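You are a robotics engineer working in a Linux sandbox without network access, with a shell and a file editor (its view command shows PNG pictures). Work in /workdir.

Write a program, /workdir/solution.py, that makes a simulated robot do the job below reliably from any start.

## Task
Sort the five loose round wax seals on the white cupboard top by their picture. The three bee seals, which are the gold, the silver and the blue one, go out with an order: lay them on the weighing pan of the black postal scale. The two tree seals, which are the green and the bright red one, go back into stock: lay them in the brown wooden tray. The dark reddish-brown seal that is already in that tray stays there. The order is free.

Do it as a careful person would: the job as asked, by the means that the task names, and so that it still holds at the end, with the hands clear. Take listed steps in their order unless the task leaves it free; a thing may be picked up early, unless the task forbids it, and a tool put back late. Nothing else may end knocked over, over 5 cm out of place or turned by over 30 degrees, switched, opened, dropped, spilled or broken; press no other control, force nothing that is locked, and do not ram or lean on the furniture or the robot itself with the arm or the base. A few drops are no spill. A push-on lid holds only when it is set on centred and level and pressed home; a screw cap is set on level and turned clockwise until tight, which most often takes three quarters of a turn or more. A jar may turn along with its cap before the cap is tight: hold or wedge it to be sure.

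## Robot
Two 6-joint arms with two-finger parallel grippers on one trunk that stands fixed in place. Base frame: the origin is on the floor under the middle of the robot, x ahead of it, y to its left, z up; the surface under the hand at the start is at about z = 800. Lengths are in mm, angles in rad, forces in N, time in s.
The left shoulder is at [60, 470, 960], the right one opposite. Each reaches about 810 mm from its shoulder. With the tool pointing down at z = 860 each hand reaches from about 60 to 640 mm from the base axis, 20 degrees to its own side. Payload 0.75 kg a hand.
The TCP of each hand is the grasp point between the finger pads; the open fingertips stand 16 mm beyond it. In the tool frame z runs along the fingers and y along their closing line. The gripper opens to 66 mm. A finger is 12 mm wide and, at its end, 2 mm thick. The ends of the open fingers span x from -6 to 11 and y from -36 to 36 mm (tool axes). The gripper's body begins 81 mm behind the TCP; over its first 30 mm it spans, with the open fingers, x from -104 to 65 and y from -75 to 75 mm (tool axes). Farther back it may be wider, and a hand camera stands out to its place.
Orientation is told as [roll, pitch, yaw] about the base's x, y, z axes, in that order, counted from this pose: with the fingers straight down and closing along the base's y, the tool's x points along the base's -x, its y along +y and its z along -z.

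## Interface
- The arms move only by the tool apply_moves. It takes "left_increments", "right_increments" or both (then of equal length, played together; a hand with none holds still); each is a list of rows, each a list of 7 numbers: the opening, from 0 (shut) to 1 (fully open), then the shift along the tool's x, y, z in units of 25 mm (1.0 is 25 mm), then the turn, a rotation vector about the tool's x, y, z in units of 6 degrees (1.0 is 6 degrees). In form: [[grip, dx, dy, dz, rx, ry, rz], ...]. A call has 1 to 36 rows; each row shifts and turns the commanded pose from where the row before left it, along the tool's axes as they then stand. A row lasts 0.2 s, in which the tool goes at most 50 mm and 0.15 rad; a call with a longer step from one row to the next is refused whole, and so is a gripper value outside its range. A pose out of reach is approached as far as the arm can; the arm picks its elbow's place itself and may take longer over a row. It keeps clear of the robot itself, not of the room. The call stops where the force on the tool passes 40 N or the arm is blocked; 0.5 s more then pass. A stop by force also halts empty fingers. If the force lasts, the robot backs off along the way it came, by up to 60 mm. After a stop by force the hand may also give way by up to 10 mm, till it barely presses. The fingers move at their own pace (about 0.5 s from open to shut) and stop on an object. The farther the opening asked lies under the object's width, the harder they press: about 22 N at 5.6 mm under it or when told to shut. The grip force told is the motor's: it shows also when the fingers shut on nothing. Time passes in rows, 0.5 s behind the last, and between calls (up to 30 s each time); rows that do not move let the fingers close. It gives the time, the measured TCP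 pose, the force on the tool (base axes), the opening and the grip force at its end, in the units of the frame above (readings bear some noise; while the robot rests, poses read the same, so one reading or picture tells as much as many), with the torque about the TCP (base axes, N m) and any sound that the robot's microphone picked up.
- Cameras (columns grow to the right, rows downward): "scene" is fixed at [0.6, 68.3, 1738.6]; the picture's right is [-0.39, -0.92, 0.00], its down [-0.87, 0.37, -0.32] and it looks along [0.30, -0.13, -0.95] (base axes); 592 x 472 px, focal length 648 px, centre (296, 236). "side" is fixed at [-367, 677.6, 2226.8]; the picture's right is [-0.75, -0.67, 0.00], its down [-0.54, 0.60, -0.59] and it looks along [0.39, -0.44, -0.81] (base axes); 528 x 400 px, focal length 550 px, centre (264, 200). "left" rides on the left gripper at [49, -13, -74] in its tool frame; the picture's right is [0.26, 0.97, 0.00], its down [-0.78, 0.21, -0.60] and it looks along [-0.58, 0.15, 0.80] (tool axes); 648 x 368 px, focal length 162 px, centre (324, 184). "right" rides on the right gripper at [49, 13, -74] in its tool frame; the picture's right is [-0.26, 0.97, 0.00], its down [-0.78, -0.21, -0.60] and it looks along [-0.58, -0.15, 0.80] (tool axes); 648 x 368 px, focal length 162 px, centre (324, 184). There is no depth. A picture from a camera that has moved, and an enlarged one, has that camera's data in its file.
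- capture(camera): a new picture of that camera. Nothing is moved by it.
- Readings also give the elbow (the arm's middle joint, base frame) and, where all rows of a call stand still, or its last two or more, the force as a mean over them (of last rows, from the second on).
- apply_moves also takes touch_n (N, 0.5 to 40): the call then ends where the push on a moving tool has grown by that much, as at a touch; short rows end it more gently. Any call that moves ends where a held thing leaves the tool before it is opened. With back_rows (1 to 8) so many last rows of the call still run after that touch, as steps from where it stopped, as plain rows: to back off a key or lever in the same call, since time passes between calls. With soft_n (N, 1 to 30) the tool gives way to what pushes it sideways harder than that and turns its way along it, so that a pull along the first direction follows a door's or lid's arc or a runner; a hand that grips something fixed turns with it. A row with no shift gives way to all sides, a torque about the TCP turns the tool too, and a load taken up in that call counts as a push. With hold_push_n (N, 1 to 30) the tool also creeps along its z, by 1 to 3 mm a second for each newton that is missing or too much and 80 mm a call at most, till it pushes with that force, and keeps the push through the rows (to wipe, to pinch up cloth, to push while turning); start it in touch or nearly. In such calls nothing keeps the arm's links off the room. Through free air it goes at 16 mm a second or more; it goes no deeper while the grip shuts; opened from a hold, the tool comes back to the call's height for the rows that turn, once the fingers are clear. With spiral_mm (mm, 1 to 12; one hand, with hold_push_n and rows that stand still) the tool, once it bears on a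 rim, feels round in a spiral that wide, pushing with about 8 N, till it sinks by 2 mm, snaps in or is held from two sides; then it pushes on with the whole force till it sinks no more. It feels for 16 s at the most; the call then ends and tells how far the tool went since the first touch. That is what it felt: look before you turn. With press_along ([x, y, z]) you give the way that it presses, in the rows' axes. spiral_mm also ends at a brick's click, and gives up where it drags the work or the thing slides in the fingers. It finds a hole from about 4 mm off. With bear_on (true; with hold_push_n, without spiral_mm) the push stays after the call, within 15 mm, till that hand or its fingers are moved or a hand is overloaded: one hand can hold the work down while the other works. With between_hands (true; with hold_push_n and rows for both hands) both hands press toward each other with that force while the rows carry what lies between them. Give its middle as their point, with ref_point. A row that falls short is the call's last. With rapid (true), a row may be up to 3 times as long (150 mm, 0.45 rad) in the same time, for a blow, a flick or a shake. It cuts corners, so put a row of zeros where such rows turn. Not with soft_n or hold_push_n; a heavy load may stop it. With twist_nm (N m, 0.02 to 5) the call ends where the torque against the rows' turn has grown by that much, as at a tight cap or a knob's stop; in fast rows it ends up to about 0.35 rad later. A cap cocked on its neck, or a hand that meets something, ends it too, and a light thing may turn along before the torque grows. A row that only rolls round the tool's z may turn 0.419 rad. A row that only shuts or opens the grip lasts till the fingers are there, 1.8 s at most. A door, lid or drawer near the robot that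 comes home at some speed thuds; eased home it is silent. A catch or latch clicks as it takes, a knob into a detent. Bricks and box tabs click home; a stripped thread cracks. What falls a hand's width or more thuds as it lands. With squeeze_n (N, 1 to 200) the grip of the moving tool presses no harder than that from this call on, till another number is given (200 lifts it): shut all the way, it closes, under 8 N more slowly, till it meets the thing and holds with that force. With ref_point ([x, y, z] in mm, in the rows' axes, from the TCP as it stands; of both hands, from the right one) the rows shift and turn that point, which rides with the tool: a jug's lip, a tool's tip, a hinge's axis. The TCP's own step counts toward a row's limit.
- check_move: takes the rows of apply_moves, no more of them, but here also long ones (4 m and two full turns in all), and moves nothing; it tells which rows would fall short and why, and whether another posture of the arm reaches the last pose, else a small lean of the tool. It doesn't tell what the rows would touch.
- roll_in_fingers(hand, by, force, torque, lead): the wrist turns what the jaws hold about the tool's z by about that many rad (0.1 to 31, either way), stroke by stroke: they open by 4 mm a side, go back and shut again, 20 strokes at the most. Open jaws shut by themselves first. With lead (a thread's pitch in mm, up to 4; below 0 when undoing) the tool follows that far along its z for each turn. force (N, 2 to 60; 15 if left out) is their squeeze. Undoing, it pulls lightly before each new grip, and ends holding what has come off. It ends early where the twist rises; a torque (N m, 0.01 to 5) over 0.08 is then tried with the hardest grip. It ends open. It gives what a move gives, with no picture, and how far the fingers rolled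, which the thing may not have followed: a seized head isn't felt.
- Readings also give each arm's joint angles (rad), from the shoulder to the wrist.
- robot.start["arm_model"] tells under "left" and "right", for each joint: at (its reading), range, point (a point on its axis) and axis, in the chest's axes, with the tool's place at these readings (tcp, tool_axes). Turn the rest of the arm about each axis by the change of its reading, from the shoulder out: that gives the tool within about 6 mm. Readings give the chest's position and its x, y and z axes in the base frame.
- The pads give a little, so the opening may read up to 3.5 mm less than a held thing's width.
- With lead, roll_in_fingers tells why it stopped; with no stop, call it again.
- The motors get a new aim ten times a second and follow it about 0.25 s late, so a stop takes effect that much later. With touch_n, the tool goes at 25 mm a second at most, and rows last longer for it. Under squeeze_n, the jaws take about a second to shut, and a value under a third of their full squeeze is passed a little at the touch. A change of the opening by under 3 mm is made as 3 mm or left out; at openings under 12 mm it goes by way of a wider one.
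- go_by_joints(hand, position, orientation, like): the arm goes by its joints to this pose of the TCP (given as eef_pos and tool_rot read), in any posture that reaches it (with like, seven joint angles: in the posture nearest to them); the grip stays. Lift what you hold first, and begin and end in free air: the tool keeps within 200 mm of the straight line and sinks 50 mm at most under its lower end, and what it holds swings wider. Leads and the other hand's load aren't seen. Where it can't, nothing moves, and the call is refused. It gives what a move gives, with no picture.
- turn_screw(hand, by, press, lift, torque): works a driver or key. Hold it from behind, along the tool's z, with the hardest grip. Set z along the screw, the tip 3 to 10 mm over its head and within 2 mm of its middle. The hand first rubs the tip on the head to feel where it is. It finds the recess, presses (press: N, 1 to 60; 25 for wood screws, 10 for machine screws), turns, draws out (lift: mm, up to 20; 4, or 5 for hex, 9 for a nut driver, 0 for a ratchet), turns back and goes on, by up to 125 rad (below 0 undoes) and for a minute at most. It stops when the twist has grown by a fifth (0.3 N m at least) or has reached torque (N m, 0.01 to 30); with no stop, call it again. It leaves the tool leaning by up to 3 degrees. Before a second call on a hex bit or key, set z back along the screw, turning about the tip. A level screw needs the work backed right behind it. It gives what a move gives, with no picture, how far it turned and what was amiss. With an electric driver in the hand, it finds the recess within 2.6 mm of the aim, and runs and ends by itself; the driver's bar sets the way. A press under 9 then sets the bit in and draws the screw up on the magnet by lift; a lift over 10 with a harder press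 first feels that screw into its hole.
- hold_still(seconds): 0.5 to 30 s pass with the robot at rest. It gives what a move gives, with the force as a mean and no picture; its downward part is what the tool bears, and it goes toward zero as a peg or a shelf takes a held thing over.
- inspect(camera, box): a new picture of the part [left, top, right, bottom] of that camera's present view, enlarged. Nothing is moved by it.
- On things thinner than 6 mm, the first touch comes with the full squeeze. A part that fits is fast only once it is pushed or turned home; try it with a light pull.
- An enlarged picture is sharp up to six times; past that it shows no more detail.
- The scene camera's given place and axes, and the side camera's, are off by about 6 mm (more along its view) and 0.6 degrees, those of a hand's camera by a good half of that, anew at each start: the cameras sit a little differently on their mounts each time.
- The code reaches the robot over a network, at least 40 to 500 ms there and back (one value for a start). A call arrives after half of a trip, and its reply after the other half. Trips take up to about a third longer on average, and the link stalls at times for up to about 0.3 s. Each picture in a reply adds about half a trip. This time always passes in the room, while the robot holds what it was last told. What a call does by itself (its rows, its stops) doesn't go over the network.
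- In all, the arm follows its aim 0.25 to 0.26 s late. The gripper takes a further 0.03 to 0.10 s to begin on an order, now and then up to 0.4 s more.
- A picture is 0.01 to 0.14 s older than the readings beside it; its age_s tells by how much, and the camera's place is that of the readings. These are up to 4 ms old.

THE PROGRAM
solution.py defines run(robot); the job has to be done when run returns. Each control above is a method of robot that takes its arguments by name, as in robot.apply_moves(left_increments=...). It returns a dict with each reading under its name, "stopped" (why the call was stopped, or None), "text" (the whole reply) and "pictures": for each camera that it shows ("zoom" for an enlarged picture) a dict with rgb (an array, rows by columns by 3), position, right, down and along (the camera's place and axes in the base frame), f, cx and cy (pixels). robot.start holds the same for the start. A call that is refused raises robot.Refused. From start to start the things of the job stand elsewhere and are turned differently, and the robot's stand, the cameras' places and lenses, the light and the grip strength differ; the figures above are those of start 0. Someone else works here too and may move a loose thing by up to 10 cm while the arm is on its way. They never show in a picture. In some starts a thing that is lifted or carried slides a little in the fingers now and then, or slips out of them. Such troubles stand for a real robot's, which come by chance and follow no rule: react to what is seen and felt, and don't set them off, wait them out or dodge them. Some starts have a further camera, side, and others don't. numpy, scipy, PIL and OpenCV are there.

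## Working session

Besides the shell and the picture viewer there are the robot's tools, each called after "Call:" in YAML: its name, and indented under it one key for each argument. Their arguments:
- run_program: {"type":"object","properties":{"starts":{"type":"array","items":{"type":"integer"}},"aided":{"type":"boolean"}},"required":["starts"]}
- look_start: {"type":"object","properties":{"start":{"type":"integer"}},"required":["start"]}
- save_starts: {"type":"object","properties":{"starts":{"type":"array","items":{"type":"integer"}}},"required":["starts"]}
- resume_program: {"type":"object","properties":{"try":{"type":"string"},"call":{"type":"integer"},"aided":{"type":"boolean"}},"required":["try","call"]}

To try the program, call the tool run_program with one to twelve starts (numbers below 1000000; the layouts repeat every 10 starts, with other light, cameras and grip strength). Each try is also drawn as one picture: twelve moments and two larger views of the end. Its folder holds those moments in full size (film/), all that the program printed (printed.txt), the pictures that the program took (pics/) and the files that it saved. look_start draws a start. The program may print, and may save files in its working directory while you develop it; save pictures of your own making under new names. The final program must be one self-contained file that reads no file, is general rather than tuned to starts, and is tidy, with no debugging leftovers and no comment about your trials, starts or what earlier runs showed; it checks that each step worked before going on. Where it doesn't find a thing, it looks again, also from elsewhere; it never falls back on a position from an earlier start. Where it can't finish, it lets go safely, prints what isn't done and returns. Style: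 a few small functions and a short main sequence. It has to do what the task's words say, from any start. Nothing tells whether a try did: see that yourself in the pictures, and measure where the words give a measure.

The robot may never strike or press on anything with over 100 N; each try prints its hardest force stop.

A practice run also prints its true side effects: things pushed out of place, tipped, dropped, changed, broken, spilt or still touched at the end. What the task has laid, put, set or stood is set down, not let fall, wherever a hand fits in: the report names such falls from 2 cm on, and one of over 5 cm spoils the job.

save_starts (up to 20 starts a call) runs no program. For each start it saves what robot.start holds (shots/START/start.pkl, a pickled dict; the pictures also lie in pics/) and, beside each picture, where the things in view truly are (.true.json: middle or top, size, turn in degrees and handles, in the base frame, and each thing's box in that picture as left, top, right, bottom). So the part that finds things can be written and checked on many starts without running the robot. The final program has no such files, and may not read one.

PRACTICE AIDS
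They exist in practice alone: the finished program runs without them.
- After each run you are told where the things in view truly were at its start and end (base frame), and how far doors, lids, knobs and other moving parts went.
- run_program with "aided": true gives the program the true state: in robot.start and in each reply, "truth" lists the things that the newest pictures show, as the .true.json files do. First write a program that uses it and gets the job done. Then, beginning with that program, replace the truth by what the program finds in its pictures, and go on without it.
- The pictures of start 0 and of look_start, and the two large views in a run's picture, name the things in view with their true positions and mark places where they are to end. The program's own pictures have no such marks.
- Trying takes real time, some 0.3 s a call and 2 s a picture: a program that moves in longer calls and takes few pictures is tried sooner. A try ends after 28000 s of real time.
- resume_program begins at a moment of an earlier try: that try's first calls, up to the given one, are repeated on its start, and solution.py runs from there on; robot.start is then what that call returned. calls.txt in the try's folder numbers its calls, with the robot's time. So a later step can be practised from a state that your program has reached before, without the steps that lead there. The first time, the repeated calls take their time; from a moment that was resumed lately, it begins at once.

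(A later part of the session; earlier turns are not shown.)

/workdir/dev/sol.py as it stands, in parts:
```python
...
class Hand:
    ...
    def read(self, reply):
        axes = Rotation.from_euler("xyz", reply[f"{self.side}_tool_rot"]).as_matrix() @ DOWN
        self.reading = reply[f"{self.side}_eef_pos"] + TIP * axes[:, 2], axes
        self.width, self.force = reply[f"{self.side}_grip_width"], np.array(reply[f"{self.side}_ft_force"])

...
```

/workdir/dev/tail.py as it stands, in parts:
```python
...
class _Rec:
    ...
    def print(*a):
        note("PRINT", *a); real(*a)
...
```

```bash
cd /workdir && cat > dev/heights.py <<'EOF'
import sys,re,glob,numpy as np
A=[]
for f in sorted(glob.glob('runs/0*/trace.txt')):
    if int(f[5:8])<int(sys.argv[1]): continue
    L=open(f).read().split('\n')
    for i,l in enumerate(L):
        if 'gripped' in l:
            try:
                r=[]
                for m in L[i+1:i+3]:
                    c,rd,t=[np.array(x.split(),float) for x in re.findall(r'\[([-\d. ]+)\]',m)[1:4]]
                    r.append((c,rd,t))
                A.append((f[5:16],r[0][2][2],r[0][1][2]-r[0][0][2],r[1][2][2],r[1][1][2]-r[1][0][2],r[0][2][:2],r[1][2][:2]))
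            except Exception as e: pass
a=np.array([x[1:5] for x in A if x[1]>815])
print(len(a)); print(np.percentile(a,[0,2,10,50,90,98,100],axis=0).round(1))
for x in sorted(A,key=lambda x:x[4])[:8]: print(x)
EOF
python dev/heights.py 9
```

```text
151
[[821.1 -26.8 826.6 -16.4]
 [823.6 -24.4 832.3 -15.3]
 [826.3 -21.8 836.5 -11.5]
 [830.6 -17.3 840.7  -7.3]
 [834.6 -13.5 845.3  -2.1]
 [837.  -11.1 851.8   3.8]
 [839.   -9.  852.2   4.2]]
('013_start32', np.float64(827.9), np.float64(-20.100000000000023), np.float64(831.6), np.float64(-16.399999999999977), array([356.4,  20.9]), array([442.6, -48.7]))
('012_start32', np.float64(827.9), np.float64(-20.0), np.float64(832.1), np.float64(-15.899999999999977), array([356.4,  24.4]), array([442.7, -47.8]))
('013_start32', np.float64(823.9), np.float64(-24.100000000000023), np.float64(832.3), np.float64(-15.700000000000045), array([305.3, -42.9]), array([385.3,  93.5]))
('013_start46', np.float64(821.5), np.float64(-26.5), np.float64(832.6), np.float64(-15.299999999999955), array([363.1,  86.3]), array([444.9, -63.9]))
('012_start32', np.float64(821.1), np.float64(-26.799999999999955), np.float64(833.2), np.float64(-14.799999999999955), array([302.6, -43.6]), array([385.1,  92.3]))
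('010_start21', np.float64(826.6), np.float64(-21.399999999999977), np.float64(833.5), np.float64(-14.5), array([361.8, -35.5]), array([ 442.2, -237.7]))
('012_start46', np.float64(823.5), np.float64(-24.5), np.float64(833.8), np.float64(-14.199999999999932), array([361.4,  89.9]), array([445.4, -63.3]))
('012_start46', np.float64(826.2), np.float64(-21.799999999999955), np.float64(834.2), np.float64(-13.799999999999955), array([296.1, -14.3]), array([386.5,  92.6]))
```

Call:
run_program:
  starts: [100,101,102,103,104,105,106,107,108,109]

```text
start 100: the program ran to its end; ended at 313 s after 184 calls; force stops 0; side effects: none; picture: runs/015_start100/film.png
truly, at the start (base frame, mm): bee wax seal middle [314.0, 47.0, 802.0], turned -59.0 degrees; postal scale pan top [378.0, 170.0, 818.0], turned -90.0 degrees; bee wax seal middle [320.0, 0.0, 802.0], turned -1.0 degrees; bee wax seal middle [423.0, 23.0, 802.0], turned -167.0 degrees; tree wax seal middle [269.0, -72.0, 802.0], turned 14.0 degrees; wax seal tray top [359.0, -225.0, 803.0], turned 175.0 degrees; tree wax seal middle [378.0, -68.0, 802.0], turned 130.0 degrees; postal scale tare button middle [274.0, 115.0, 819.0], slid to -0.0 (shut 0.0, open 2.0); wax seal tray middle [359.0, -225.0, 809.0], turned 175.0 degrees; tree wax seal middle [348.0, -253.0, 805.0], turned 15.0 degrees; postal scale middle [360.0, 170.0, 809.0], turned -90.0 degrees; mug middle [515.0, -5.0, 847.0], turned 180.0 degrees; paste brush middle [510.0, -230.0, 806.0], turned -90.0 degrees; sponge middle [340.0, -400.0, 816.0]; spray bottle trigger middle [580.0, -369.0, 980.0], turned to -0.0 degrees (shut 0.0, open 20.0); wax pellet middle [379.0, 351.0, 805.0], turned -39.0 degrees
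truly, at the end (base frame, mm): bee wax seal middle [340.0, 215.0, 820.0], turned -57.0 degrees; postal scale pan top [378.0, 170.0, 818.0], turned -90.0 degrees; bee wax seal middle [382.0, 129.0, 820.0], turned -3.0 degrees; bee wax seal middle [336.0, 161.0, 820.0], turned -164.0 degrees; tree wax seal middle [317.0, -212.0, 805.0], turned -21.0 degrees; wax seal tray top [358.0, -227.0, 803.0], turned 175.0 degrees; tree wax seal middle [393.0, -223.0, 805.0], turned 127.0 degrees; bee seal die middle [300.0, 460.0, 844.0], turned -90.0 degrees; sponge middle [340.0, -400.0, 816.0]; wax pellet middle [384.0, 407.0, 805.0], turned -90.0 degrees; stone tile middle [310.0, 570.0, 804.0], turned -90.0 degrees; wax pellet middle [383.0, 392.0, 805.0], turned -73.0 degrees; wax pellet middle [397.0, 404.0, 805.0], turned -22.0 degrees; wax pellet middle [381.0, 373.0, 805.0], turned -56.0 degrees; wax pellet middle [397.0, 389.0, 805.0], turned -5.0 degrees; wax warmer switch middle [439.0, 510.0, 822.0], turned to 8.0 degrees (shut 8.0, open -8.0)
truly, parts that move: postal scale tare button slides from 0 (shut) to 2 (open) mm: -0 at the start, -0 to -0 on the way, -0 at the end; spray bottle trigger turns from 0 (shut) to 20 (open) degrees: -0 at the start, -0 to -0 on the way, -0 at the end; wax warmer switch turns from 8 (shut) to -8 (open) degrees: 8 at the start, 8 to 8 on the way, 8 at the end; right supply cupboard door turns from 0 (shut) to 108 (open) degrees: 0 at the start, 0 to 0 on the way, 0 at the end
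All five seals are sorted.

start 101: the program ran to its end; ended at 307 s after 191 calls; force stops 0; side effects: none; picture: runs/015_start101/film.png
truly, at the start (base frame, mm): bee wax seal middle [319.0, 83.0, 802.0], turned -43.0 degrees; postal scale pan top [428.0, 220.0, 818.0], turned -90.0 degrees; bee wax seal middle [314.0, 33.0, 802.0], turned 3.0 degrees; bee wax seal middle [392.0, 90.0, 802.0], turned -144.0 degrees; tree wax seal middle [375.0, -17.0, 802.0], turned 132.0 degrees; wax seal tray top [431.0, -205.0, 803.0], turned 9.0 degrees; tree wax seal middle [466.0, -17.0, 802.0], turned -26.0 degrees; postal scale tare button middle [324.0, 165.0, 819.0], slid to -0.0 (shut 0.0, open 2.0); postal scale middle [410.0, 220.0, 809.0], turned -90.0 degrees; tree wax seal middle [435.0, -175.0, 805.0], turned -151.0 degrees; wax seal tray middle [431.0, -205.0, 809.0], turned 9.0 degrees; sponge middle [390.0, -350.0, 816.0]; mug middle [565.0, 45.0, 847.0], turned 180.0 degrees; paste brush middle [560.0, -180.0, 806.0], turned -90.0 degrees; spray bottle trigger middle [630.0, -319.0, 980.0], turned to -0.0 degrees (shut 0.0, open 20.0); dye dish middle [645.0, 170.0, 815.0], turned -90.0 degrees
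truly, at the end (base frame, mm): bee wax seal middle [390.0, 180.0, 820.0], turned -44.0 degrees; postal scale pan top [428.0, 220.0, 818.0], turned -90.0 degrees; bee wax seal middle [388.0, 265.0, 820.0], turned 8.0 degrees; bee wax seal middle [427.0, 230.0, 820.0], turned -145.0 degrees; tree wax seal middle [469.0, -225.0, 805.0], turned 167.0 degrees; wax seal tray top [429.0, -205.0, 803.0], turned 8.0 degrees; tree wax seal middle [396.0, -215.0, 805.0], turned -39.0 degrees; bee seal die middle [350.0, 510.0, 844.0], turned -90.0 degrees; sponge middle [390.0, -350.0, 816.0]; wax pellet middle [434.0, 457.0, 805.0], turned -90.0 degrees; wax pellet middle [433.0, 442.0, 805.0], turned -73.0 degrees; wax pellet middle [431.0, 423.0, 805.0], turned -56.0 degrees; wax pellet middle [429.0, 401.0, 805.0], turned -39.0 degrees; wax pellet middle [447.0, 454.0, 805.0], turned -22.0 degrees; wax pellet middle [447.0, 439.0, 805.0], turned -5.0 degrees; wax pellet middle [449.0, 424.0, 805.0], turned 12.0 degrees
truly, parts that move: postal scale tare button slides from 0 (shut) to 2 (open) mm: -0 at the start, -0 to -0 on the way, -0 at the end; spray bottle trigger turns from 0 (shut) to 20 (open) degrees: -0 at the start, -0 to -0 on the way, -0 at the end; wax warmer switch turns from 8 (shut) to -8 (open) degrees: 8 at the start, 8 to 8 on the way, 8 at the end; right supply cupboard door turns from 0 (shut) to 108 (open) degrees: 0 at the start, 0 to 0 on the way, 0 at the end; left supply cupboard door turns from 0 (shut) to 108 (open) degrees: 0 at the start, 0 to 0 on the way, 0 at the end
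All five seals are sorted.

start 102: the program ran to its end; ended at 283 s after 191 calls; force stops 0; side effects: none; picture: runs/015_start102/film.png
truly, at the start (base frame, mm): bee wax seal middle [329.0, 99.0, 802.0], turned 27.0 degrees; postal scale pan top [378.0, 220.0, 818.0], turned -90.0 degrees; bee wax seal middle [270.0, 50.0, 802.0], turned 92.0 degrees; bee wax seal middle [364.0, 17.0, 802.0], turned -164.0 degrees; tree wax seal middle [312.0, -52.0, 802.0], turned -176.0 degrees; wax seal tray top [394.0, -177.0, 803.0], turned 105.0 degrees; tree wax seal middle [389.0, -26.0, 802.0], turned -15.0 degrees; postal scale tare button middle [274.0, 165.0, 819.0], slid to -0.0 (shut 0.0, open 2.0); postal scale middle [360.0, 220.0, 809.0], turned -90.0 degrees; mug middle [515.0, 45.0, 847.0], turned 180.0 degrees; tree wax seal middle [364.0, -176.0, 805.0], turned -55.0 degrees; wax seal tray middle [394.0, -177.0, 809.0], turned 105.0 degrees; wax pellet middle [401.0, 404.0, 805.0], turned 29.0 degrees; wax pellet middle [381.0, 423.0, 805.0], turned -56.0 degrees; dye dish middle [595.0, 170.0, 815.0], turned -90.0 degrees; wax pellet middle [399.0, 424.0, 805.0], turned 12.0 degrees
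truly, at the end (base frame, mm): bee wax seal middle [340.0, 181.0, 820.0], turned 25.0 degrees; postal scale pan top [378.0, 220.0, 818.0], turned -90.0 degrees; bee wax seal middle [337.0, 257.0, 820.0], turned 90.0 degrees; bee wax seal middle [378.0, 229.0, 820.0], turned -159.0 degrees; tree wax seal middle [396.0, -218.0, 805.0], turned -156.0 degrees; wax seal tray top [390.0, -175.0, 803.0], turned 105.0 degrees; tree wax seal middle [402.0, -144.0, 805.0], turned -26.0 degrees; bee seal die middle [300.0, 510.0, 844.0], turned -90.0 degrees; sponge middle [340.0, -350.0, 816.0]; wax pellet middle [384.0, 457.0, 805.0], turned -90.0 degrees; wax pellet middle [383.0, 442.0, 805.0], turned -73.0 degrees; wax pellet middle [381.0, 423.0, 805.0], turned -56.0 degrees; wax pellet middle [379.0, 401.0, 805.0], turned -39.0 degrees; wax pellet middle [397.0, 454.0, 805.0], turned -22.0 degrees; wax pellet middle [397.0, 439.0, 805.0], turned -5.0 degrees; wax pellet middle [399.0, 424.0, 805.0], turned 12.0 degrees
truly, parts that move: postal scale tare button slides from 0 (shut) to 2 (open) mm: -0 at the start, -0 to -0 on the way, -0 at the end; spray bottle trigger turns from 0 (shut) to 20 (open) degrees: -0 at the start, -0 to -0 on the way, -0 at the end; right supply cupboard door turns from 0 (shut) to 108 (open) degrees: 0 at the start, 0 to 0 on the way, 0 at the end
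All five seals are sorted.

start 103: the program ran to its end; ended at 276 s after 184 calls; force stops 0; side effects: none; picture: runs/015_start103/film.png
truly, at the start (base frame, mm): bee wax seal middle [301.0, 71.0, 802.0], turned 70.0 degrees; postal scale pan top [378.0, 220.0, 818.0], turned -90.0 degrees; bee wax seal middle [286.0, 19.0, 802.0], turned 108.0 degrees; bee wax seal middle [360.0, 35.0, 802.0], turned -66.0 degrees; tree wax seal middle [270.0, -154.0, 802.0], turned 8.0 degrees; wax seal tray top [393.0, -205.0, 803.0], turned -91.0 degrees; tree wax seal middle [328.0, -18.0, 802.0], turned 21.0 degrees; postal scale tare button middle [274.0, 165.0, 819.0], slid to -0.0 (shut 0.0, open 2.0); postal scale middle [360.0, 220.0, 809.0], turned -90.0 degrees; mug middle [515.0, 45.0, 847.0], turned 180.0 degrees; wax seal tray middle [393.0, -205.0, 809.0], turned -91.0 degrees; tree wax seal middle [421.0, -214.0, 805.0], turned 109.0 degrees; wax pellet middle [379.0, 401.0, 805.0], turned -39.0 degrees; dye dish middle [595.0, 170.0, 815.0], turned -90.0 degrees; wax pellet middle [401.0, 404.0, 805.0], turned 29.0 degrees; wax pellet middle [419.0, 406.0, 805.0], turned 97.0 degrees
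truly, at the end (base frame, mm): bee wax seal middle [380.0, 182.0, 820.0], turned 71.0 degrees; postal scale pan top [378.0, 220.0, 818.0], turned -90.0 degrees; bee wax seal middle [380.0, 268.0, 820.0], turned 110.0 degrees; bee wax seal middle [339.0, 232.0, 820.0], turned -68.0 degrees; tree wax seal middle [363.0, -242.0, 805.0], turned -18.0 degrees; wax seal tray top [390.0, -208.0, 803.0], turned -90.0 degrees; tree wax seal middle [411.0, -172.0, 805.0], turned 30.0 degrees; bee seal die middle [300.0, 510.0, 844.0], turned -90.0 degrees; sponge middle [340.0, -350.0, 816.0]; wax pellet middle [384.0, 457.0, 805.0], turned -90.0 degrees; wax pellet middle [383.0, 442.0, 805.0], turned -73.0 degrees; wax pellet middle [381.0, 423.0, 805.0], turned -56.0 degrees; wax pellet middle [379.0, 401.0, 805.0], turned -39.0 degrees; wax pellet middle [397.0, 439.0, 805.0], turned -5.0 degrees; wax pellet middle [399.0, 424.0, 805.0], turned 12.0 degrees; wax pellet tray middle [400.0, 430.0, 806.0], turned -90.0 degrees
truly, parts that move: postal scale tare button slides from 0 (shut) to 2 (open) mm: -0 at the start, -0 to -0 on the way, -0 at the end; spray bottle trigger turns from 0 (shut) to 20 (open) degrees: -0 at the start, -0 to -0 on the way, -0 at the end; right supply cupboard door turns from 0 (shut) to 108 (open) degrees: 0 at the start, 0 to 0 on the way, 0 at the end; wax warmer switch turns from 8 (shut) to -8 (open) degrees: 8 at the start, 8 to 8 on the way, 8 at the end
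All five seals are sorted.

start 104: the program ran to its end; ended at 350 s after 202 calls; force stops 0; side effects: none; picture: runs/015_start104/film.png
truly, at the start (base frame, mm): bee wax seal middle [266.0, 100.0, 802.0], turned 58.0 degrees; postal scale pan top [378.0, 220.0, 818.0], turned -90.0 degrees; bee wax seal middle [311.0, 31.0, 802.0], turned 70.0 degrees; bee wax seal middle [350.0, 48.0, 802.0], turned -2.0 degrees; tree wax seal middle [286.0, -11.0, 802.0], turned 70.0 degrees; wax seal tray top [389.0, -170.0, 803.0], turned -176.0 degrees; tree wax seal middle [373.0, -57.0, 802.0], turned -9.0 degrees; wax seal tray middle [389.0, -170.0, 809.0], turned -176.0 degrees; tree wax seal middle [383.0, -199.0, 805.0], turned 24.0 degrees; postal scale middle [360.0, 220.0, 809.0], turned -90.0 degrees; paste brush middle [510.0, -180.0, 806.0], turned -90.0 degrees; postal scale tare button middle [274.0, 165.0, 819.0], slid to -0.0 (shut 0.0, open 2.0); mug middle [515.0, 45.0, 847.0], turned 180.0 degrees; sponge middle [340.0, -350.0, 816.0]; wax pellet tray middle [400.0, 430.0, 806.0], turned -90.0 degrees; bee seal die middle [300.0, 510.0, 844.0], turned -90.0 degrees
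truly, at the end (base frame, mm): bee wax seal middle [341.0, 260.0, 820.0], turned 58.0 degrees; postal scale pan top [378.0, 220.0, 818.0], turned -90.0 degrees; bee wax seal middle [339.0, 197.0, 820.0], turned 80.0 degrees; bee wax seal middle [383.0, 177.0, 820.0], turned -2.0 degrees; tree wax seal middle [362.0, -138.0, 805.0], turned 97.0 degrees; wax seal tray top [388.0, -169.0, 803.0], turned -176.0 degrees; tree wax seal middle [417.0, -154.0, 805.0], turned -5.0 degrees; bee seal die middle [300.0, 510.0, 844.0], turned -90.0 degrees; sponge middle [340.0, -350.0, 816.0]; wax pellet middle [384.0, 457.0, 805.0], turned -90.0 degrees; wax pellet middle [383.0, 442.0, 805.0], turned -73.0 degrees; wax pellet middle [381.0, 423.0, 805.0], turned -56.0 degrees; wax pellet middle [379.0, 401.0, 805.0], turned -39.0 degrees; wax pellet middle [397.0, 454.0, 805.0], turned -22.0 degrees; wax pellet middle [397.0, 439.0, 805.0], turned -5.0 degrees; wax pellet middle [399.0, 424.0, 805.0], turned 12.0 degrees
truly, parts that move: postal scale tare button slides from 0 (shut) to 2 (open) mm: -0 at the start, -0 to -0 on the way, -0 at the end; wax warmer switch turns from 8 (shut) to -8 (open) degrees: 8 at the start, 8 to 8 on the way, 8 at the end; spray bottle trigger turns from 0 (shut) to 20 (open) degrees: -0 at the start, -0 to -0 on the way, -0 at the end; right supply cupboard door turns from 0 (shut) to 108 (open) degrees: 0 at the start, 0 to 0 on the way, 0 at the end
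The silver seal needs another try: it is not where it was.
All five seals are sorted.

start 105: the program ran to its end; ended at 284 s after 211 calls; force stops 0; side effects: none; picture: runs/015_start105/film.png
truly, at the start (base frame, mm): bee wax seal middle [346.0, 47.0, 802.0], turned -43.0 degrees; postal scale pan top [428.0, 220.0, 818.0], turned -90.0 degrees; bee wax seal middle [376.0, -4.0, 802.0], turned -31.0 degrees; bee wax seal middle [414.0, 44.0, 802.0], turned 8.0 degrees; tree wax seal middle [318.0, -72.0, 802.0], turned -145.0 degrees; wax seal tray top [408.0, -225.0, 803.0], turned 0.0 degrees; tree wax seal middle [436.0, -54.0, 802.0], turned -83.0 degrees; tree wax seal middle [416.0, -196.0, 805.0], turned -160.0 degrees; wax seal tray middle [408.0, -225.0, 809.0], turned 0.0 degrees; postal scale tare button middle [324.0, 165.0, 819.0], slid to -0.0 (shut 0.0, open 2.0); postal scale middle [410.0, 220.0, 809.0], turned -90.0 degrees; sponge middle [390.0, -350.0, 816.0]; paste brush middle [560.0, -180.0, 806.0], turned -90.0 degrees; mug middle [565.0, 45.0, 847.0], turned 180.0 degrees; right supply cupboard door middle [287.0, -148.0, 640.0], turned to 0.0 degrees (shut 0.0, open 108.0); spray bottle trigger middle [630.0, -319.0, 980.0], turned to -0.0 degrees (shut 0.0, open 20.0)
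truly, at the end (base frame, mm): bee wax seal middle [387.0, 180.0, 820.0], turned -43.0 degrees; postal scale pan top [427.0, 220.0, 818.0], turned -90.0 degrees; bee wax seal middle [389.0, 237.0, 820.0], turned -88.0 degrees; bee wax seal middle [430.0, 263.0, 820.0], turned 5.0 degrees; tree wax seal middle [449.0, -252.0, 805.0], turned -83.0 degrees; wax seal tray top [408.0, -229.0, 803.0], turned 0.0 degrees; tree wax seal middle [382.0, -241.0, 805.0], turned -83.0 degrees; bee seal die middle [350.0, 510.0, 844.0], turned -90.0 degrees; sponge middle [390.0, -350.0, 816.0]; wax pellet middle [433.0, 442.0, 805.0], turned -73.0 degrees; wax pellet middle [434.0, 457.0, 805.0], turned -90.0 degrees; wax pellet middle [431.0, 423.0, 805.0], turned -56.0 degrees; wax pellet middle [429.0, 401.0, 805.0], turned -39.0 degrees; wax pellet middle [447.0, 454.0, 805.0], turned -22.0 degrees; wax pellet middle [447.0, 439.0, 805.0], turned -5.0 degrees; wax pellet middle [449.0, 424.0, 805.0], turned 12.0 degrees
truly, parts that move: postal scale tare button slides from 0 (shut) to 2 (open) mm: -0 at the start, -0 to -0 on the way, -0 at the end; right supply cupboard door turns from 0 (shut) to 108 (open) degrees: 0 at the start, 0 to 0 on the way, 0 at the end; spray bottle trigger turns from 0 (shut) to 20 (open) degrees: -0 at the start, -0 to -0 on the way, -0 at the end; wax warmer switch turns from 8 (shut) to -8 (open) degrees: 8 at the start, 8 to 8 on the way, 8 at the end
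The silver seal needs another try: it is not where it was.
All five seals are sorted.

start 106: the program ran to its end; ended at 429 s after 278 calls; force stops 0; side effects: none; picture: runs/015_start106/film.png
truly, at the start (base frame, mm): bee wax seal middle [285.0, 96.0, 802.0], turned -128.0 degrees; postal scale pan top [378.0, 220.0, 818.0], turned -90.0 degrees; bee wax seal middle [268.0, 48.0, 802.0], turned 1.0 degrees; bee wax seal middle [358.0, 78.0, 802.0], turned 34.0 degrees; tree wax seal middle [295.0, -28.0, 802.0], turned -14.0 degrees; wax seal tray top [344.0, -206.0, 803.0], turned -94.0 degrees; tree wax seal middle [340.0, -50.0, 802.0], turned -41.0 degrees; postal scale middle [360.0, 220.0, 809.0], turned -90.0 degrees; postal scale tare button middle [274.0, 165.0, 819.0], slid to -0.0 (shut 0.0, open 2.0); wax seal tray middle [344.0, -206.0, 809.0], turned -94.0 degrees; tree wax seal middle [372.0, -217.0, 805.0], turned 106.0 degrees; wax pellet middle [379.0, 401.0, 805.0], turned -39.0 degrees; wax pellet middle [401.0, 404.0, 805.0], turned 29.0 degrees; wax pellet middle [419.0, 406.0, 805.0], turned 97.0 degrees; wax pellet middle [381.0, 423.0, 805.0], turned -56.0 degrees; wax pellet middle [399.0, 424.0, 805.0], turned 12.0 degrees
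truly, at the end (base frame, mm): bee wax seal middle [340.0, 218.0, 820.0], turned -126.0 degrees; postal scale pan top [378.0, 220.0, 818.0], turned -90.0 degrees; bee wax seal middle [385.0, 190.0, 820.0], turned 0.0 degrees; bee wax seal middle [379.0, 263.0, 820.0], turned -46.0 degrees; tree wax seal middle [357.0, -162.0, 805.0], turned -3.0 degrees; wax seal tray top [343.0, -207.0, 803.0], turned -94.0 degrees; tree wax seal middle [317.0, -238.0, 805.0], turned -46.0 degrees; wax pellet middle [384.0, 457.0, 805.0], turned -90.0 degrees; wax pellet middle [383.0, 442.0, 805.0], turned -73.0 degrees; sponge middle [340.0, -350.0, 816.0]; wax pellet middle [381.0, 423.0, 805.0], turned -56.0 degrees; wax pellet middle [397.0, 454.0, 805.0], turned -22.0 degrees; wax pellet middle [379.0, 401.0, 805.0], turned -39.0 degrees; wax pellet middle [397.0, 439.0, 805.0], turned -5.0 degrees; wax pellet middle [399.0, 424.0, 805.0], turned 12.0 degrees; wax pellet tray middle [400.0, 430.0, 806.0], turned -90.0 degrees
truly, parts that move: postal scale tare button slides from 0 (shut) to 2 (open) mm: -0 at the start, -0 to -0 on the way, -0 at the end; spray bottle trigger turns from 0 (shut) to 20 (open) degrees: -0 at the start, -0 to -0 on the way, -0 at the end; right supply cupboard door turns from 0 (shut) to 108 (open) degrees: 0 at the start, 0 to 0 on the way, 0 at the end
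The gold seal needs another try: it is not where it was.
The blue seal needs another try: the left arm's move ended early (stopped in row 8 (left hand): the held thing left the tool; the commanded pose is now the measured one).
The gold seal needs another try: the left hand does not see all it needs.
All five seals are sorted.

start 107: the program ran to its end; ended at 307 s after 204 calls; force stops 0; side effects: none; picture: runs/015_start107/film.png
truly, at the start (base frame, mm): bee wax seal middle [332.0, 82.0, 802.0], turned 20.0 degrees; postal scale pan top [428.0, 220.0, 818.0], turned -90.0 degrees; bee wax seal middle [371.0, 11.0, 802.0], turned -48.0 degrees; bee wax seal middle [448.0, 69.0, 802.0], turned 16.0 degrees; tree wax seal middle [314.0, -37.0, 802.0], turned 84.0 degrees; wax seal tray top [432.0, -187.0, 803.0], turned 72.0 degrees; tree wax seal middle [392.0, -50.0, 802.0], turned 169.0 degrees; postal scale tare button middle [324.0, 165.0, 819.0], slid to -0.0 (shut 0.0, open 2.0); tree wax seal middle [407.0, -170.0, 805.0], turned -88.0 degrees; postal scale middle [410.0, 220.0, 809.0], turned -90.0 degrees; wax seal tray middle [432.0, -187.0, 809.0], turned 72.0 degrees; sponge middle [390.0, -350.0, 816.0]; mug middle [565.0, 45.0, 847.0], turned 180.0 degrees; paste brush middle [560.0, -180.0, 806.0], turned -90.0 degrees; wax pellet middle [429.0, 401.0, 805.0], turned -39.0 degrees; right supply cupboard door middle [287.0, -148.0, 640.0], turned to 0.0 degrees (shut 0.0, open 108.0)
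truly, at the end (base frame, mm): bee wax seal middle [429.0, 242.0, 820.0], turned 30.0 degrees; postal scale pan top [428.0, 220.0, 818.0], turned -90.0 degrees; bee wax seal middle [386.0, 180.0, 820.0], turned -48.0 degrees; bee wax seal middle [385.0, 264.0, 820.0], turned 18.0 degrees; tree wax seal middle [454.0, -164.0, 805.0], turned 56.0 degrees; wax seal tray top [431.0, -187.0, 803.0], turned 72.0 degrees; tree wax seal middle [431.0, -238.0, 805.0], turned 169.0 degrees; bee seal die middle [350.0, 510.0, 844.0], turned -90.0 degrees; wax pellet middle [433.0, 442.0, 805.0], turned -73.0 degrees; wax pellet middle [431.0, 423.0, 805.0], turned -56.0 degrees; sponge middle [390.0, -350.0, 816.0]; wax pellet middle [429.0, 401.0, 805.0], turned -39.0 degrees; wax pellet middle [447.0, 439.0, 805.0], turned -5.0 degrees; wax pellet middle [449.0, 424.0, 805.0], turned 12.0 degrees; wax pellet tray middle [450.0, 430.0, 806.0], turned -90.0 degrees; wax pellet middle [451.0, 404.0, 805.0], turned 29.0 degrees
truly, parts that move: postal scale tare button slides from 0 (shut) to 2 (open) mm: -0 at the start, -0 to -0 on the way, -0 at the end; right supply cupboard door turns from 0 (shut) to 108 (open) degrees: 0 at the start, 0 to 0 on the way, 0 at the end; spray bottle trigger turns from 0 (shut) to 20 (open) degrees: -0 at the start, -0 to -0 on the way, -0 at the end
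The gold seal needs another try: it is not where it was.
The red seal needs another try: the right arm's move ended early (stopped in row 6 (right hand): the held thing left the tool; the commanded pose is now the measured one).
All five seals are sorted.

start 108: the program ran to its end; ended at 342 s after 212 calls; force stops 0; side effects: none; picture: runs/015_start108/film.png
truly, at the start (base frame, mm): bee wax seal middle [315.0, 128.0, 802.0], turned 98.0 degrees; postal scale pan top [378.0, 270.0, 818.0], turned -90.0 degrees; bee wax seal middle [315.0, 63.0, 802.0], turned 8.0 degrees; bee wax seal middle [366.0, 93.0, 802.0], turned 156.0 degrees; tree wax seal middle [271.0, -22.0, 802.0], turned -86.0 degrees; wax seal tray top [363.0, -173.0, 803.0], turned 6.0 degrees; tree wax seal middle [342.0, -5.0, 802.0], turned -165.0 degrees; postal scale middle [360.0, 270.0, 809.0], turned -90.0 degrees; postal scale tare button middle [274.0, 215.0, 819.0], slid to -0.0 (shut 0.0, open 2.0); tree wax seal middle [368.0, -144.0, 805.0], turned -154.0 degrees; wax seal tray middle [363.0, -173.0, 809.0], turned 6.0 degrees; mug middle [515.0, 95.0, 847.0], turned 180.0 degrees; sponge middle [340.0, -300.0, 816.0]; paste brush middle [510.0, -130.0, 806.0], turned -90.0 degrees; spray bottle trigger middle [580.0, -269.0, 980.0], turned to -0.0 degrees (shut 0.0, open 20.0); dye dish middle [595.0, 220.0, 815.0], turned -90.0 degrees
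truly, at the end (base frame, mm): bee wax seal middle [383.0, 278.0, 820.0], turned 102.0 degrees; postal scale pan top [378.0, 270.0, 818.0], turned -90.0 degrees; bee wax seal middle [343.0, 311.0, 820.0], turned 7.0 degrees; bee wax seal middle [385.0, 228.0, 820.0], turned 156.0 degrees; tree wax seal middle [399.0, -189.0, 805.0], turned -25.0 degrees; wax seal tray top [363.0, -173.0, 803.0], turned 6.0 degrees; tree wax seal middle [342.0, -183.0, 805.0], turned -163.0 degrees; wax pellet middle [381.0, 473.0, 805.0], turned -56.0 degrees; wax pellet middle [383.0, 492.0, 805.0], turned -73.0 degrees; wax pellet middle [384.0, 507.0, 805.0], turned -90.0 degrees; wax pellet middle [399.0, 474.0, 805.0], turned 12.0 degrees; wax pellet middle [397.0, 489.0, 805.0], turned -5.0 degrees; wax pellet tray middle [400.0, 480.0, 806.0], turned -90.0 degrees; wax pellet middle [397.0, 504.0, 805.0], turned -22.0 degrees; wax pellet middle [421.0, 472.0, 805.0], turned 80.0 degrees; sponge middle [340.0, -300.0, 816.0]
truly, parts that move: postal scale tare button slides from 0 (shut) to 2 (open) mm: -0 at the start, -0 to -0 on the way, -0 at the end; spray bottle trigger turns from 0 (shut) to 20 (open) degrees: -0 at the start, -0 to -0 on the way, -0 at the end; wax warmer switch turns from 8 (shut) to -8 (open) degrees: 8 at the start, 8 to 8 on the way, 8 at the end; right supply cupboard door turns from 0 (shut) to 108 (open) degrees: 0 at the start, 0 to 0 on the way, 0 at the end
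The gold seal needs another try: it is not where it was.
All five seals are sorted.

start 109: the program ran to its end; ended at 293 s after 219 calls; force stops 0; side effects: none; picture: runs/015_start109/film.png
truly, at the start (base frame, mm): bee wax seal middle [336.0, 82.0, 802.0], turned 3.0 degrees; postal scale pan top [428.0, 220.0, 818.0], turned -90.0 degrees; bee wax seal middle [353.0, -2.0, 802.0], turned 129.0 degrees; bee wax seal middle [407.0, 28.0, 802.0], turned -130.0 degrees; tree wax seal middle [318.0, -97.0, 802.0], turned -15.0 degrees; wax seal tray top [441.0, -171.0, 803.0], turned 0.0 degrees; tree wax seal middle [453.0, -38.0, 802.0], turned -46.0 degrees; postal scale tare button middle [324.0, 165.0, 819.0], slid to -0.0 (shut 0.0, open 2.0); wax seal tray middle [441.0, -171.0, 809.0], turned 0.0 degrees; tree wax seal middle [450.0, -142.0, 805.0], turned -160.0 degrees; postal scale middle [410.0, 220.0, 809.0], turned -90.0 degrees; sponge middle [390.0, -350.0, 816.0]; paste brush middle [560.0, -180.0, 806.0], turned -90.0 degrees; mug middle [565.0, 45.0, 847.0], turned 180.0 degrees; spray bottle trigger middle [630.0, -319.0, 980.0], turned to -0.0 degrees (shut 0.0, open 20.0); wax pellet tray middle [450.0, 430.0, 806.0], turned -90.0 degrees
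truly, at the end (base frame, mm): bee wax seal middle [432.0, 176.0, 820.0], turned 2.0 degrees; postal scale pan top [428.0, 220.0, 818.0], turned -90.0 degrees; bee wax seal middle [432.0, 261.0, 820.0], turned 126.0 degrees; bee wax seal middle [389.0, 204.0, 820.0], turned -127.0 degrees; tree wax seal middle [491.0, -156.0, 805.0], turned -5.0 degrees; wax seal tray top [444.0, -177.0, 803.0], turned 0.0 degrees; tree wax seal middle [420.0, -187.0, 805.0], turned -30.0 degrees; bee seal die middle [350.0, 510.0, 844.0], turned -90.0 degrees; sponge middle [390.0, -350.0, 816.0]; wax pellet middle [434.0, 457.0, 805.0], turned -90.0 degrees; wax pellet middle [433.0, 442.0, 805.0], turned -73.0 degrees; wax pellet middle [431.0, 423.0, 805.0], turned -56.0 degrees; wax pellet middle [429.0, 401.0, 805.0], turned -39.0 degrees; wax pellet middle [447.0, 454.0, 805.0], turned -22.0 degrees; wax pellet middle [447.0, 439.0, 805.0], turned -5.0 degrees; wax pellet middle [449.0, 424.0, 805.0], turned 12.0 degrees
truly, parts that move: postal scale tare button slides from 0 (shut) to 2 (open) mm: -0 at the start, -0 to -0 on the way, -0 at the end; spray bottle trigger turns from 0 (shut) to 20 (open) degrees: -0 at the start, -0 to -0 on the way, -0 at the end; wax warmer switch turns from 8 (shut) to -8 (open) degrees: 8 at the start, 8 to 8 on the way, 8 at the end; right supply cupboard door turns from 0 (shut) to 108 (open) degrees: 0 at the start, 0 to 0 on the way, 0 at the end
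The blue seal needs another try: it is not where it was.
All five seals are sorted.
```

```bash
cd /workdir && ls runs | grep 015 | tr '\n' ' ' && python dev/rep.py 'PRINT|=====|seals|locate|mount|place' 015_start106 | cut -c1-260 | sed -n 1,110p
```

```text
015_start100 015_start101 015_start102 015_start103 015_start104 015_start105 015_start106 015_start107 015_start108 015_start109 ======= 015_start106
2 mount left [-1.1  2.6 -3.3] 0.91
4 mount right [-6.1  1.  -5.3] 0.78
8 place left 0.92 [372. 232.] 0.00
8 place right 0.86 [ 352. -198.] 87.00
8 seals {'brown': ([377.8, -207.8, 805.0], 0.8), 'blue': ([366.0, 86.0, 802.0], 0.84), 'gold': ([292.5, 104.0, 802.0], 0.81), 'green': ([347.5, -41.0, 802.0], 0.8), 'red': 
10 locate left ['red', 'green', 'blue', 'gold', 'brown', 'silver'] 6 2.79 [6.1 3.7 1.8] [ 3.7 -3.3  1.8] sd [6.4 1.8 1.7 0.5 1.9 0.2]
11 place left 1.18 [370. 232.] 0.00
11 place right 1.28 [ 354. -198.] 87.00
11 seals {'brown': ([377.8, -207.8, 805.0], 0.8), 'blue': ([366.0, 86.0, 802.0], 0.84), 'gold': ([292.5, 104.0, 802.0], 0.81), 'green': ([347.5, -41.0, 802.0], 0.8), 'red': 
13 locate left ['blue', 'gold', 'red', 'green', 'silver'] 5 1.50 [10.4  3.8 -0.4] [ 3.2 -2.5  2. ] sd [3.3 1.5 1.1 0.4 1.  0.3]
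14 place left 1.32 [370. 230.] 0.00
14 place right 1.68 [ 352. -198.] 87.00
14 seals {'brown': ([377.8, -207.8, 805.0], 0.8), 'blue': ([366.0, 86.0, 802.0], 0.84), 'gold': ([292.5, 104.0, 802.0], 0.81), 'green': ([347.5, -41.0, 802.0], 0.8), 'red': 
16 ===== gold
19 locate left ['gold', 'green'] 2 1.94 [10.  10.1 -0.5] [ 3.1 -2.6  0.6] sd [2.1 1.2 1.6 0.4 1.  0.3]
21 locate left [] 0 0.00 [10.  10.1 -0.5] [ 3.1 -2.6  0.6] sd [4.5 4.2 2.2 0.5 1.  1.2]
21 PRINT The gold seal needs another try: it is not where it was.
27 place left 0.92 [372. 232.] 0.00
27 place right 0.86 [ 352. -198.] 87.00
27 seals {'brown': ([377.8, -207.8, 805.0], 0.8), 'blue': ([366.0, 86.0, 802.0], 0.84), 'gold': ([322.5, 106.0, 802.0], 0.81), 'green': ([347.5, -41.0, 802.0], 0.8), 'red': 
29 locate left ['gold', 'blue', 'green', 'red', 'brown'] 5 0.96 [ 8.3  6.1 -1.1] [ 3.  -2.8  1.7] sd [3.1 1.3 1.3 0.3 1.  0.2]
30 place left 1.29 [370. 232.] 0.00
30 place right 1.27 [ 354. -198.] 87.00
30 seals {'brown': ([377.8, -207.8, 805.0], 0.8), 'blue': ([366.0, 86.0, 802.0], 0.84), 'gold': ([322.5, 106.0, 802.0], 0.81), 'green': ([347.5, -41.0, 802.0], 0.8), 'red': 
32 ===== silver
35 locate left ['gold', 'silver'] 2 0.71 [ 8.6  7.8 -1.8] [ 3.  -2.6  0.8] sd [2.1 1.1 1.6 0.4 0.9 0.7]
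37 locate left ['silver'] 1 0.06 [ 7.1  8.1 -1.9] [ 3.  -2.7  0.8] sd [1.3 0.9 2.2 0.6 1.  1.3]
39 locate left ['silver'] 1 0.06 [ 5.8  8.1 -2. ] [ 3.  -2.8  0.8] sd [1.4 0.8 2.6 0.7 1.  1.7]
44 locate left ['silver'] 1 0.05 [ 5.   8.9 -2.1] [ 2.9 -2.8  0.8] sd [1.8 0.8 3.  0.7 1.1 2.1]
62 place left 0.92 [372. 232.] 0.00
62 place right 0.86 [ 352. -198.] 87.00
62 seals {'brown': ([377.8, -207.8, 805.0], 0.79), 'blue': ([366.0, 86.0, 802.0], 0.84), 'gold': ([322.5, 106.0, 802.0], 0.81), 'green': ([347.5, -41.0, 802.0], 0.8), 'red':
64 locate left ['red', 'gold', 'green', 'blue', 'brown', 'silver'] 6 1.47 [ 6.8  6.  -1.3] [ 3.  -3.3  1.7] sd [2.4 1.  0.7 0.2 0.7 0.1]
65 place left 1.29 [370. 232.] 0.00
65 place right 1.26 [ 354. -198.] 87.00
65 seals {'brown': ([377.8, -207.8, 805.0], 0.79), 'blue': ([366.0, 86.0, 802.0], 0.84), 'gold': ([322.5, 106.0, 802.0], 0.81), 'green': ([347.5, -41.0, 802.0], 0.8), 'red':
67 ===== blue
70 locate left ['gold', 'blue', 'silver'] 3 0.87 [ 7.5 10.4 -1.2] [ 3.1 -3.2  1. ] sd [1.7 0.9 1.1 0.4 0.8 0.4]
72 locate left ['gold', 'blue', 'silver'] 3 0.25 [ 7.4 10.4 -2.1] [ 3.  -3.2  0.6] sd [0.9 0.7 1.  0.5 0.9 0.4]
74 locate left ['blue'] 1 0.01 [ 6.9 10.3 -2.1] [ 3.  -3.2  0.6] sd [1.  0.9 1.8 0.6 0.9 1.2]
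80 locate left ['blue'] 1 0.01 [ 7.  10.7 -2.2] [ 3.  -3.2  0.6] sd [1.2 1.  2.3 0.7 1.  1.7]
83 PRINT The blue seal needs another try: the left arm's move ended early (stopped in row 8 (left hand): the held thing left the tool; the commanded pose is now the measured
89 place left 0.92 [372. 232.] 0.00
89 place right 0.86 [ 352. -198.] 87.00
89 seals {'brown': ([377.8, -207.8, 805.0], 0.8), 'green': ([347.5, -41.0, 802.0], 0.8), 'red': ([302.5, -18.5, 802.0], 0.8), 'blue': ([343.0, 120.5, 802.0], 0.61), 'silver'
91 locate right ['red', 'green', 'brown', 'blue'] 4 1.08 [-1.5  8.   1.7] [1.8 1.3 1.1] sd [9.6 1.8 0.9 0.5 3.  0.2]
92 place left 1.05 [372. 232.] 0.00
92 place right 1.45 [ 350. -198.] 87.00
92 seals {'brown': ([377.8, -207.8, 805.0], 0.8), 'green': ([347.5, -41.0, 802.0], 0.8), 'red': ([302.5, -18.5, 802.0], 0.8), 'blue': ([343.0, 120.5, 802.0], 0.61), 'silver'
94 locate right ['red', 'green'] 2 0.08 [-1.7  7.2  1.7] [1.8 1.5 1.3] sd [7.7 2.  1.8 0.6 2.3 0.8]
96 locate right ['green', 'brown'] 2 0.27 [-0.4  9.9  1.7] [1.8 1.6 1. ] sd [5.4 2.2 1.4 0.6 1.8 0.3]
98 locate right ['red', 'green', 'brown', 'blue'] 4 1.87 [ 1.8 13.2  2.1] [1.6 2.7 0.3] sd [4.4 1.1 1.4 0.3 1.3 0.2]
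99 place left 1.05 [372. 232.] 0.00
99 place right 2.11 [ 352. -200.] 87.00
99 seals {'brown': ([377.8, -207.8, 805.0], 0.8), 'green': ([347.5, -41.0, 802.0], 0.8), 'red': ([302.5, -18.5, 802.0], 0.8), 'blue': ([343.0, 120.5, 802.0], 0.61), 'silver'
101 locate right ['brown'] 1 0.21 [ 4.3 12.4  2. ] [1.6 2.6 0.4] sd [4.5 1.9 2.  0.4 1.3 1.1]
103 ===== green
106 locate right ['red', 'green', 'brown', 'gold'] 4 3.49 [ 2.   7.7 -0.7] [1.3 2.2 0.3] sd [2.4 0.9 0.6 0.3 1.2 0.2]
108 locate right ['red', 'green'] 2 0.23 [ 2.   7.2 -0.2] [1.3 2.3 0.1] sd [1.2 0.7 1.4 0.5 1.2 0.8]
110 locate right ['green'] 1 0.01 [ 2.5  7.2 -0.2] [1.3 2.3 0.1] sd [1.2 0.7 2.  0.6 1.2 1.4]
117 locate right ['green'] 1 0.04 [ 3.   6.2 -0.1] [1.3 2.3 0.1] sd [1.4 0.7 2.5 0.7 1.3 1.8]
134 place left 0.92 [372. 232.] 0.00
134 place right 0.87 [ 352. -200.] 87.00
134 seals {'green': ([325.5, -229.7, 805.0], 0.82), 'brown': ([377.8, -208.8, 805.0], 0.77), 'red': ([302.5, -18.5, 802.0], 0.8), 'blue': ([343.0, 120.5, 802.0], 0.61), 'silv
136 locate right ['red', 'green', 'brown', 'blue'] 4 2.68 [2.8 7.9 1.5] [1.8 2.7 1.2] sd [2.6 1.6 0.7 0.4 0.8 0.1]
137 place left 1.05 [372. 232.] 0.00
137 place right 1.45 [ 350. -200.] 87.00
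137 seals {'green': ([325.5, -229.7, 805.0], 0.82), 'brown': ([377.8, -208.8, 805.0], 0.77), 'red': ([302.5, -18.5, 802.0], 0.8), 'blue': ([343.0, 120.5, 802.0], 0.61), 'silv
139 locate right ['red', 'green'] 2 0.15 [2.2 7.1 1.8] [1.7 2.6 1.4] sd [2.9 1.5 1.4 0.4 0.8 0.3]
140 place left 1.21 [372. 232.] 0.00
140 place right 1.81 [ 350. -200.] 87.00
140 seals {'green': ([325.5, -229.7, 805.0], 0.82), 'brown': ([377.8, -208.8, 805.0], 0.77), 'red': ([302.5, -18.5, 802.0], 0.8), 'blue': ([343.0, 120.5, 802.0], 0.61), 'silv
142 locate right ['green', 'brown'] 2 1.39 [ 0.7 10.3  0.6] [1.8 2.2 1.5] sd [3.1 1.8 2.  0.5 0.8 0.7]
143 place left 1.19 [372. 230.] 0.00
143 place right 2.56 [ 352. -200.] 87.00
143 seals {'green': ([325.5, -229.7, 805.0], 0.82), 'brown': ([377.8, -208.8, 805.0], 0.77), 'red': ([302.5, -18.5, 802.0], 0.8), 'blue': ([343.0, 120.5, 802.0], 0.61), 'silv
145 locate right ['red', 'green', 'brown', 'blue'] 4 2.01 [ 2.1 12.   1.3] [1.9 2.7 0.5] sd [2.7 1.  1.3 0.3 0.8 0.1]
146 place left 1.19 [372. 230.] 0.00
146 place right 3.25 [ 352. -200.] 87.00
146 seals {'green': ([325.5, -229.7, 805.0], 0.82), 'brown': ([377.8, -208.8, 805.0], 0.77), 'red': ([302.5, -18.5, 802.0], 0.8), 'blue': ([343.0, 120.5, 802.0], 0.61), 'silv
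148 ===== red
151 locate right ['red'] 1 1.97 [3.3 4.1 0.8] [1.8 2.8 0.5] sd [1.9 1.1 2.  0.4 0.9 1.1]
153 locate right ['red'] 1 0.04 [4.4 4.6 0.9] [1.8 2.8 0.5] sd [1.2 0.9 2.5 0.5 0.9 1.6]
155 locate right ['red'] 1 0.01 [3.9 4.6 0.8] [1.8 2.8 0.5] sd [1.1 1.  2.9 0.6 1.  2. ]
161 locate right ['red'] 1 0.00 [3.9 4.6 0.8] [1.8 2.8 0.5] sd [1.3 1.3 3.2 0.7 1.  2.3]
178 place left 0.92 [372. 232.] 0.00
178 place right 0.87 [ 352. -200.] 87.00
178 seals {'green': ([324.0, -229.2, 805.0], 0.82), 'red': ([363.3, -153.0, 805.0], 0.79), 'brown': ([376.8, -208.8, 805.0], 0.78), 'blue': ([343.0, 120.5, 802.0], 0.61), 'si
180 locate left ['red', 'brown', 'silver', 'blue'] 4 1.57 [ 7.   8.5 -2.7] [ 2.5 -3.4  1.5] sd [2.4 1.6 0.9 0.3 0.8 0.1]
181 place left 1.38 [370. 232.] 0.00
181 place right 1.26 [ 352. -200.] 87.00
181 seals {'green': ([324.0, -229.2, 805.0], 0.82), 'red': ([363.3, -153.0, 805.0], 0.79), 'brown': ([376.8, -208.8, 805.0], 0.78), 'blue': ([343.0, 120.5, 802.0], 0.61), 'si
183 locate left ['green', 'red', 'blue'] 3 0.62 [ 6.5  5.4 -2.5] [ 2.6 -3.6  1.8] sd [2.5 1.9 1.1 0.4 0.7 0.2]
184 place left 1.58 [370. 232.] 0.00
184 place right 1.63 [ 352. -200.] 87.00
184 seals {'green': ([324.0, -229.2, 805.0], 0.82), 'red': ([363.3, -153.0, 805.0], 0.79), 'brown': ([376.8, -208.8, 805.0], 0.78), 'blue': ([343.0, 120.5, 802.0], 0.61), 'si
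186 locate left ['silver', 'blue'] 2 1.10 [ 6.1 11.5 -2.7] [ 2.6 -3.7  1.9] sd [2.2 1.6 1.5 0.5 0.8 0.5]
187 place left 2.09 [370. 232.] 0.00
187 place right 1.71 [ 352. -200.] 87.00
187 seals {'green': ([324.0, -229.2, 805.0], 0.82), 'red': ([363.3, -153.0, 805.0], 0.79), 'brown': ([376.8, -208.8, 805.0], 0.78), 'blue': ([343.0, 120.5, 802.0], 0.61), 'si
189 locate left ['silver', 'blue'] 2 1.55 [ 7.1 11.7 -4.3] [ 2.9 -3.8  0.9] sd [2.7 1.9 1.7 0.6 0.8 0.6]
190 place left 2.68 [370. 230.] 0.00
190 place right 1.74 [ 352. -198.] 87.00
190 seals {'green': ([324.0, -229.2, 805.0], 0.82), 'red': ([363.3, -153.0, 805.0], 0.79), 'brown': ([376.8, -208.8, 805.0], 0.78), 'blue': ([343.0, 120.5, 802.0], 0.61), 'si
192 locate left ['silver'] 1 0.46 [ 3.3 11.  -4.1] [ 2.9 -3.8  0.8] sd [2.8 2.2 2.3 0.7 0.9 1.2]
192 PRINT The gold seal needs another try: the left hand does not see all it needs.
197 place left 0.92 [372. 232.] 0.00
197 place right 0.87 [ 352. -200.] 87.00
197 seals {'green': ([324.0, -229.2, 805.0], 0.82), 'red': ([363.8, -153.0, 805.0], 0.8), 'brown': ([376.8, -208.8, 805.0], 0.79), 'blue': ([343.0, 120.5, 802.0], 0.61), 'sil
```

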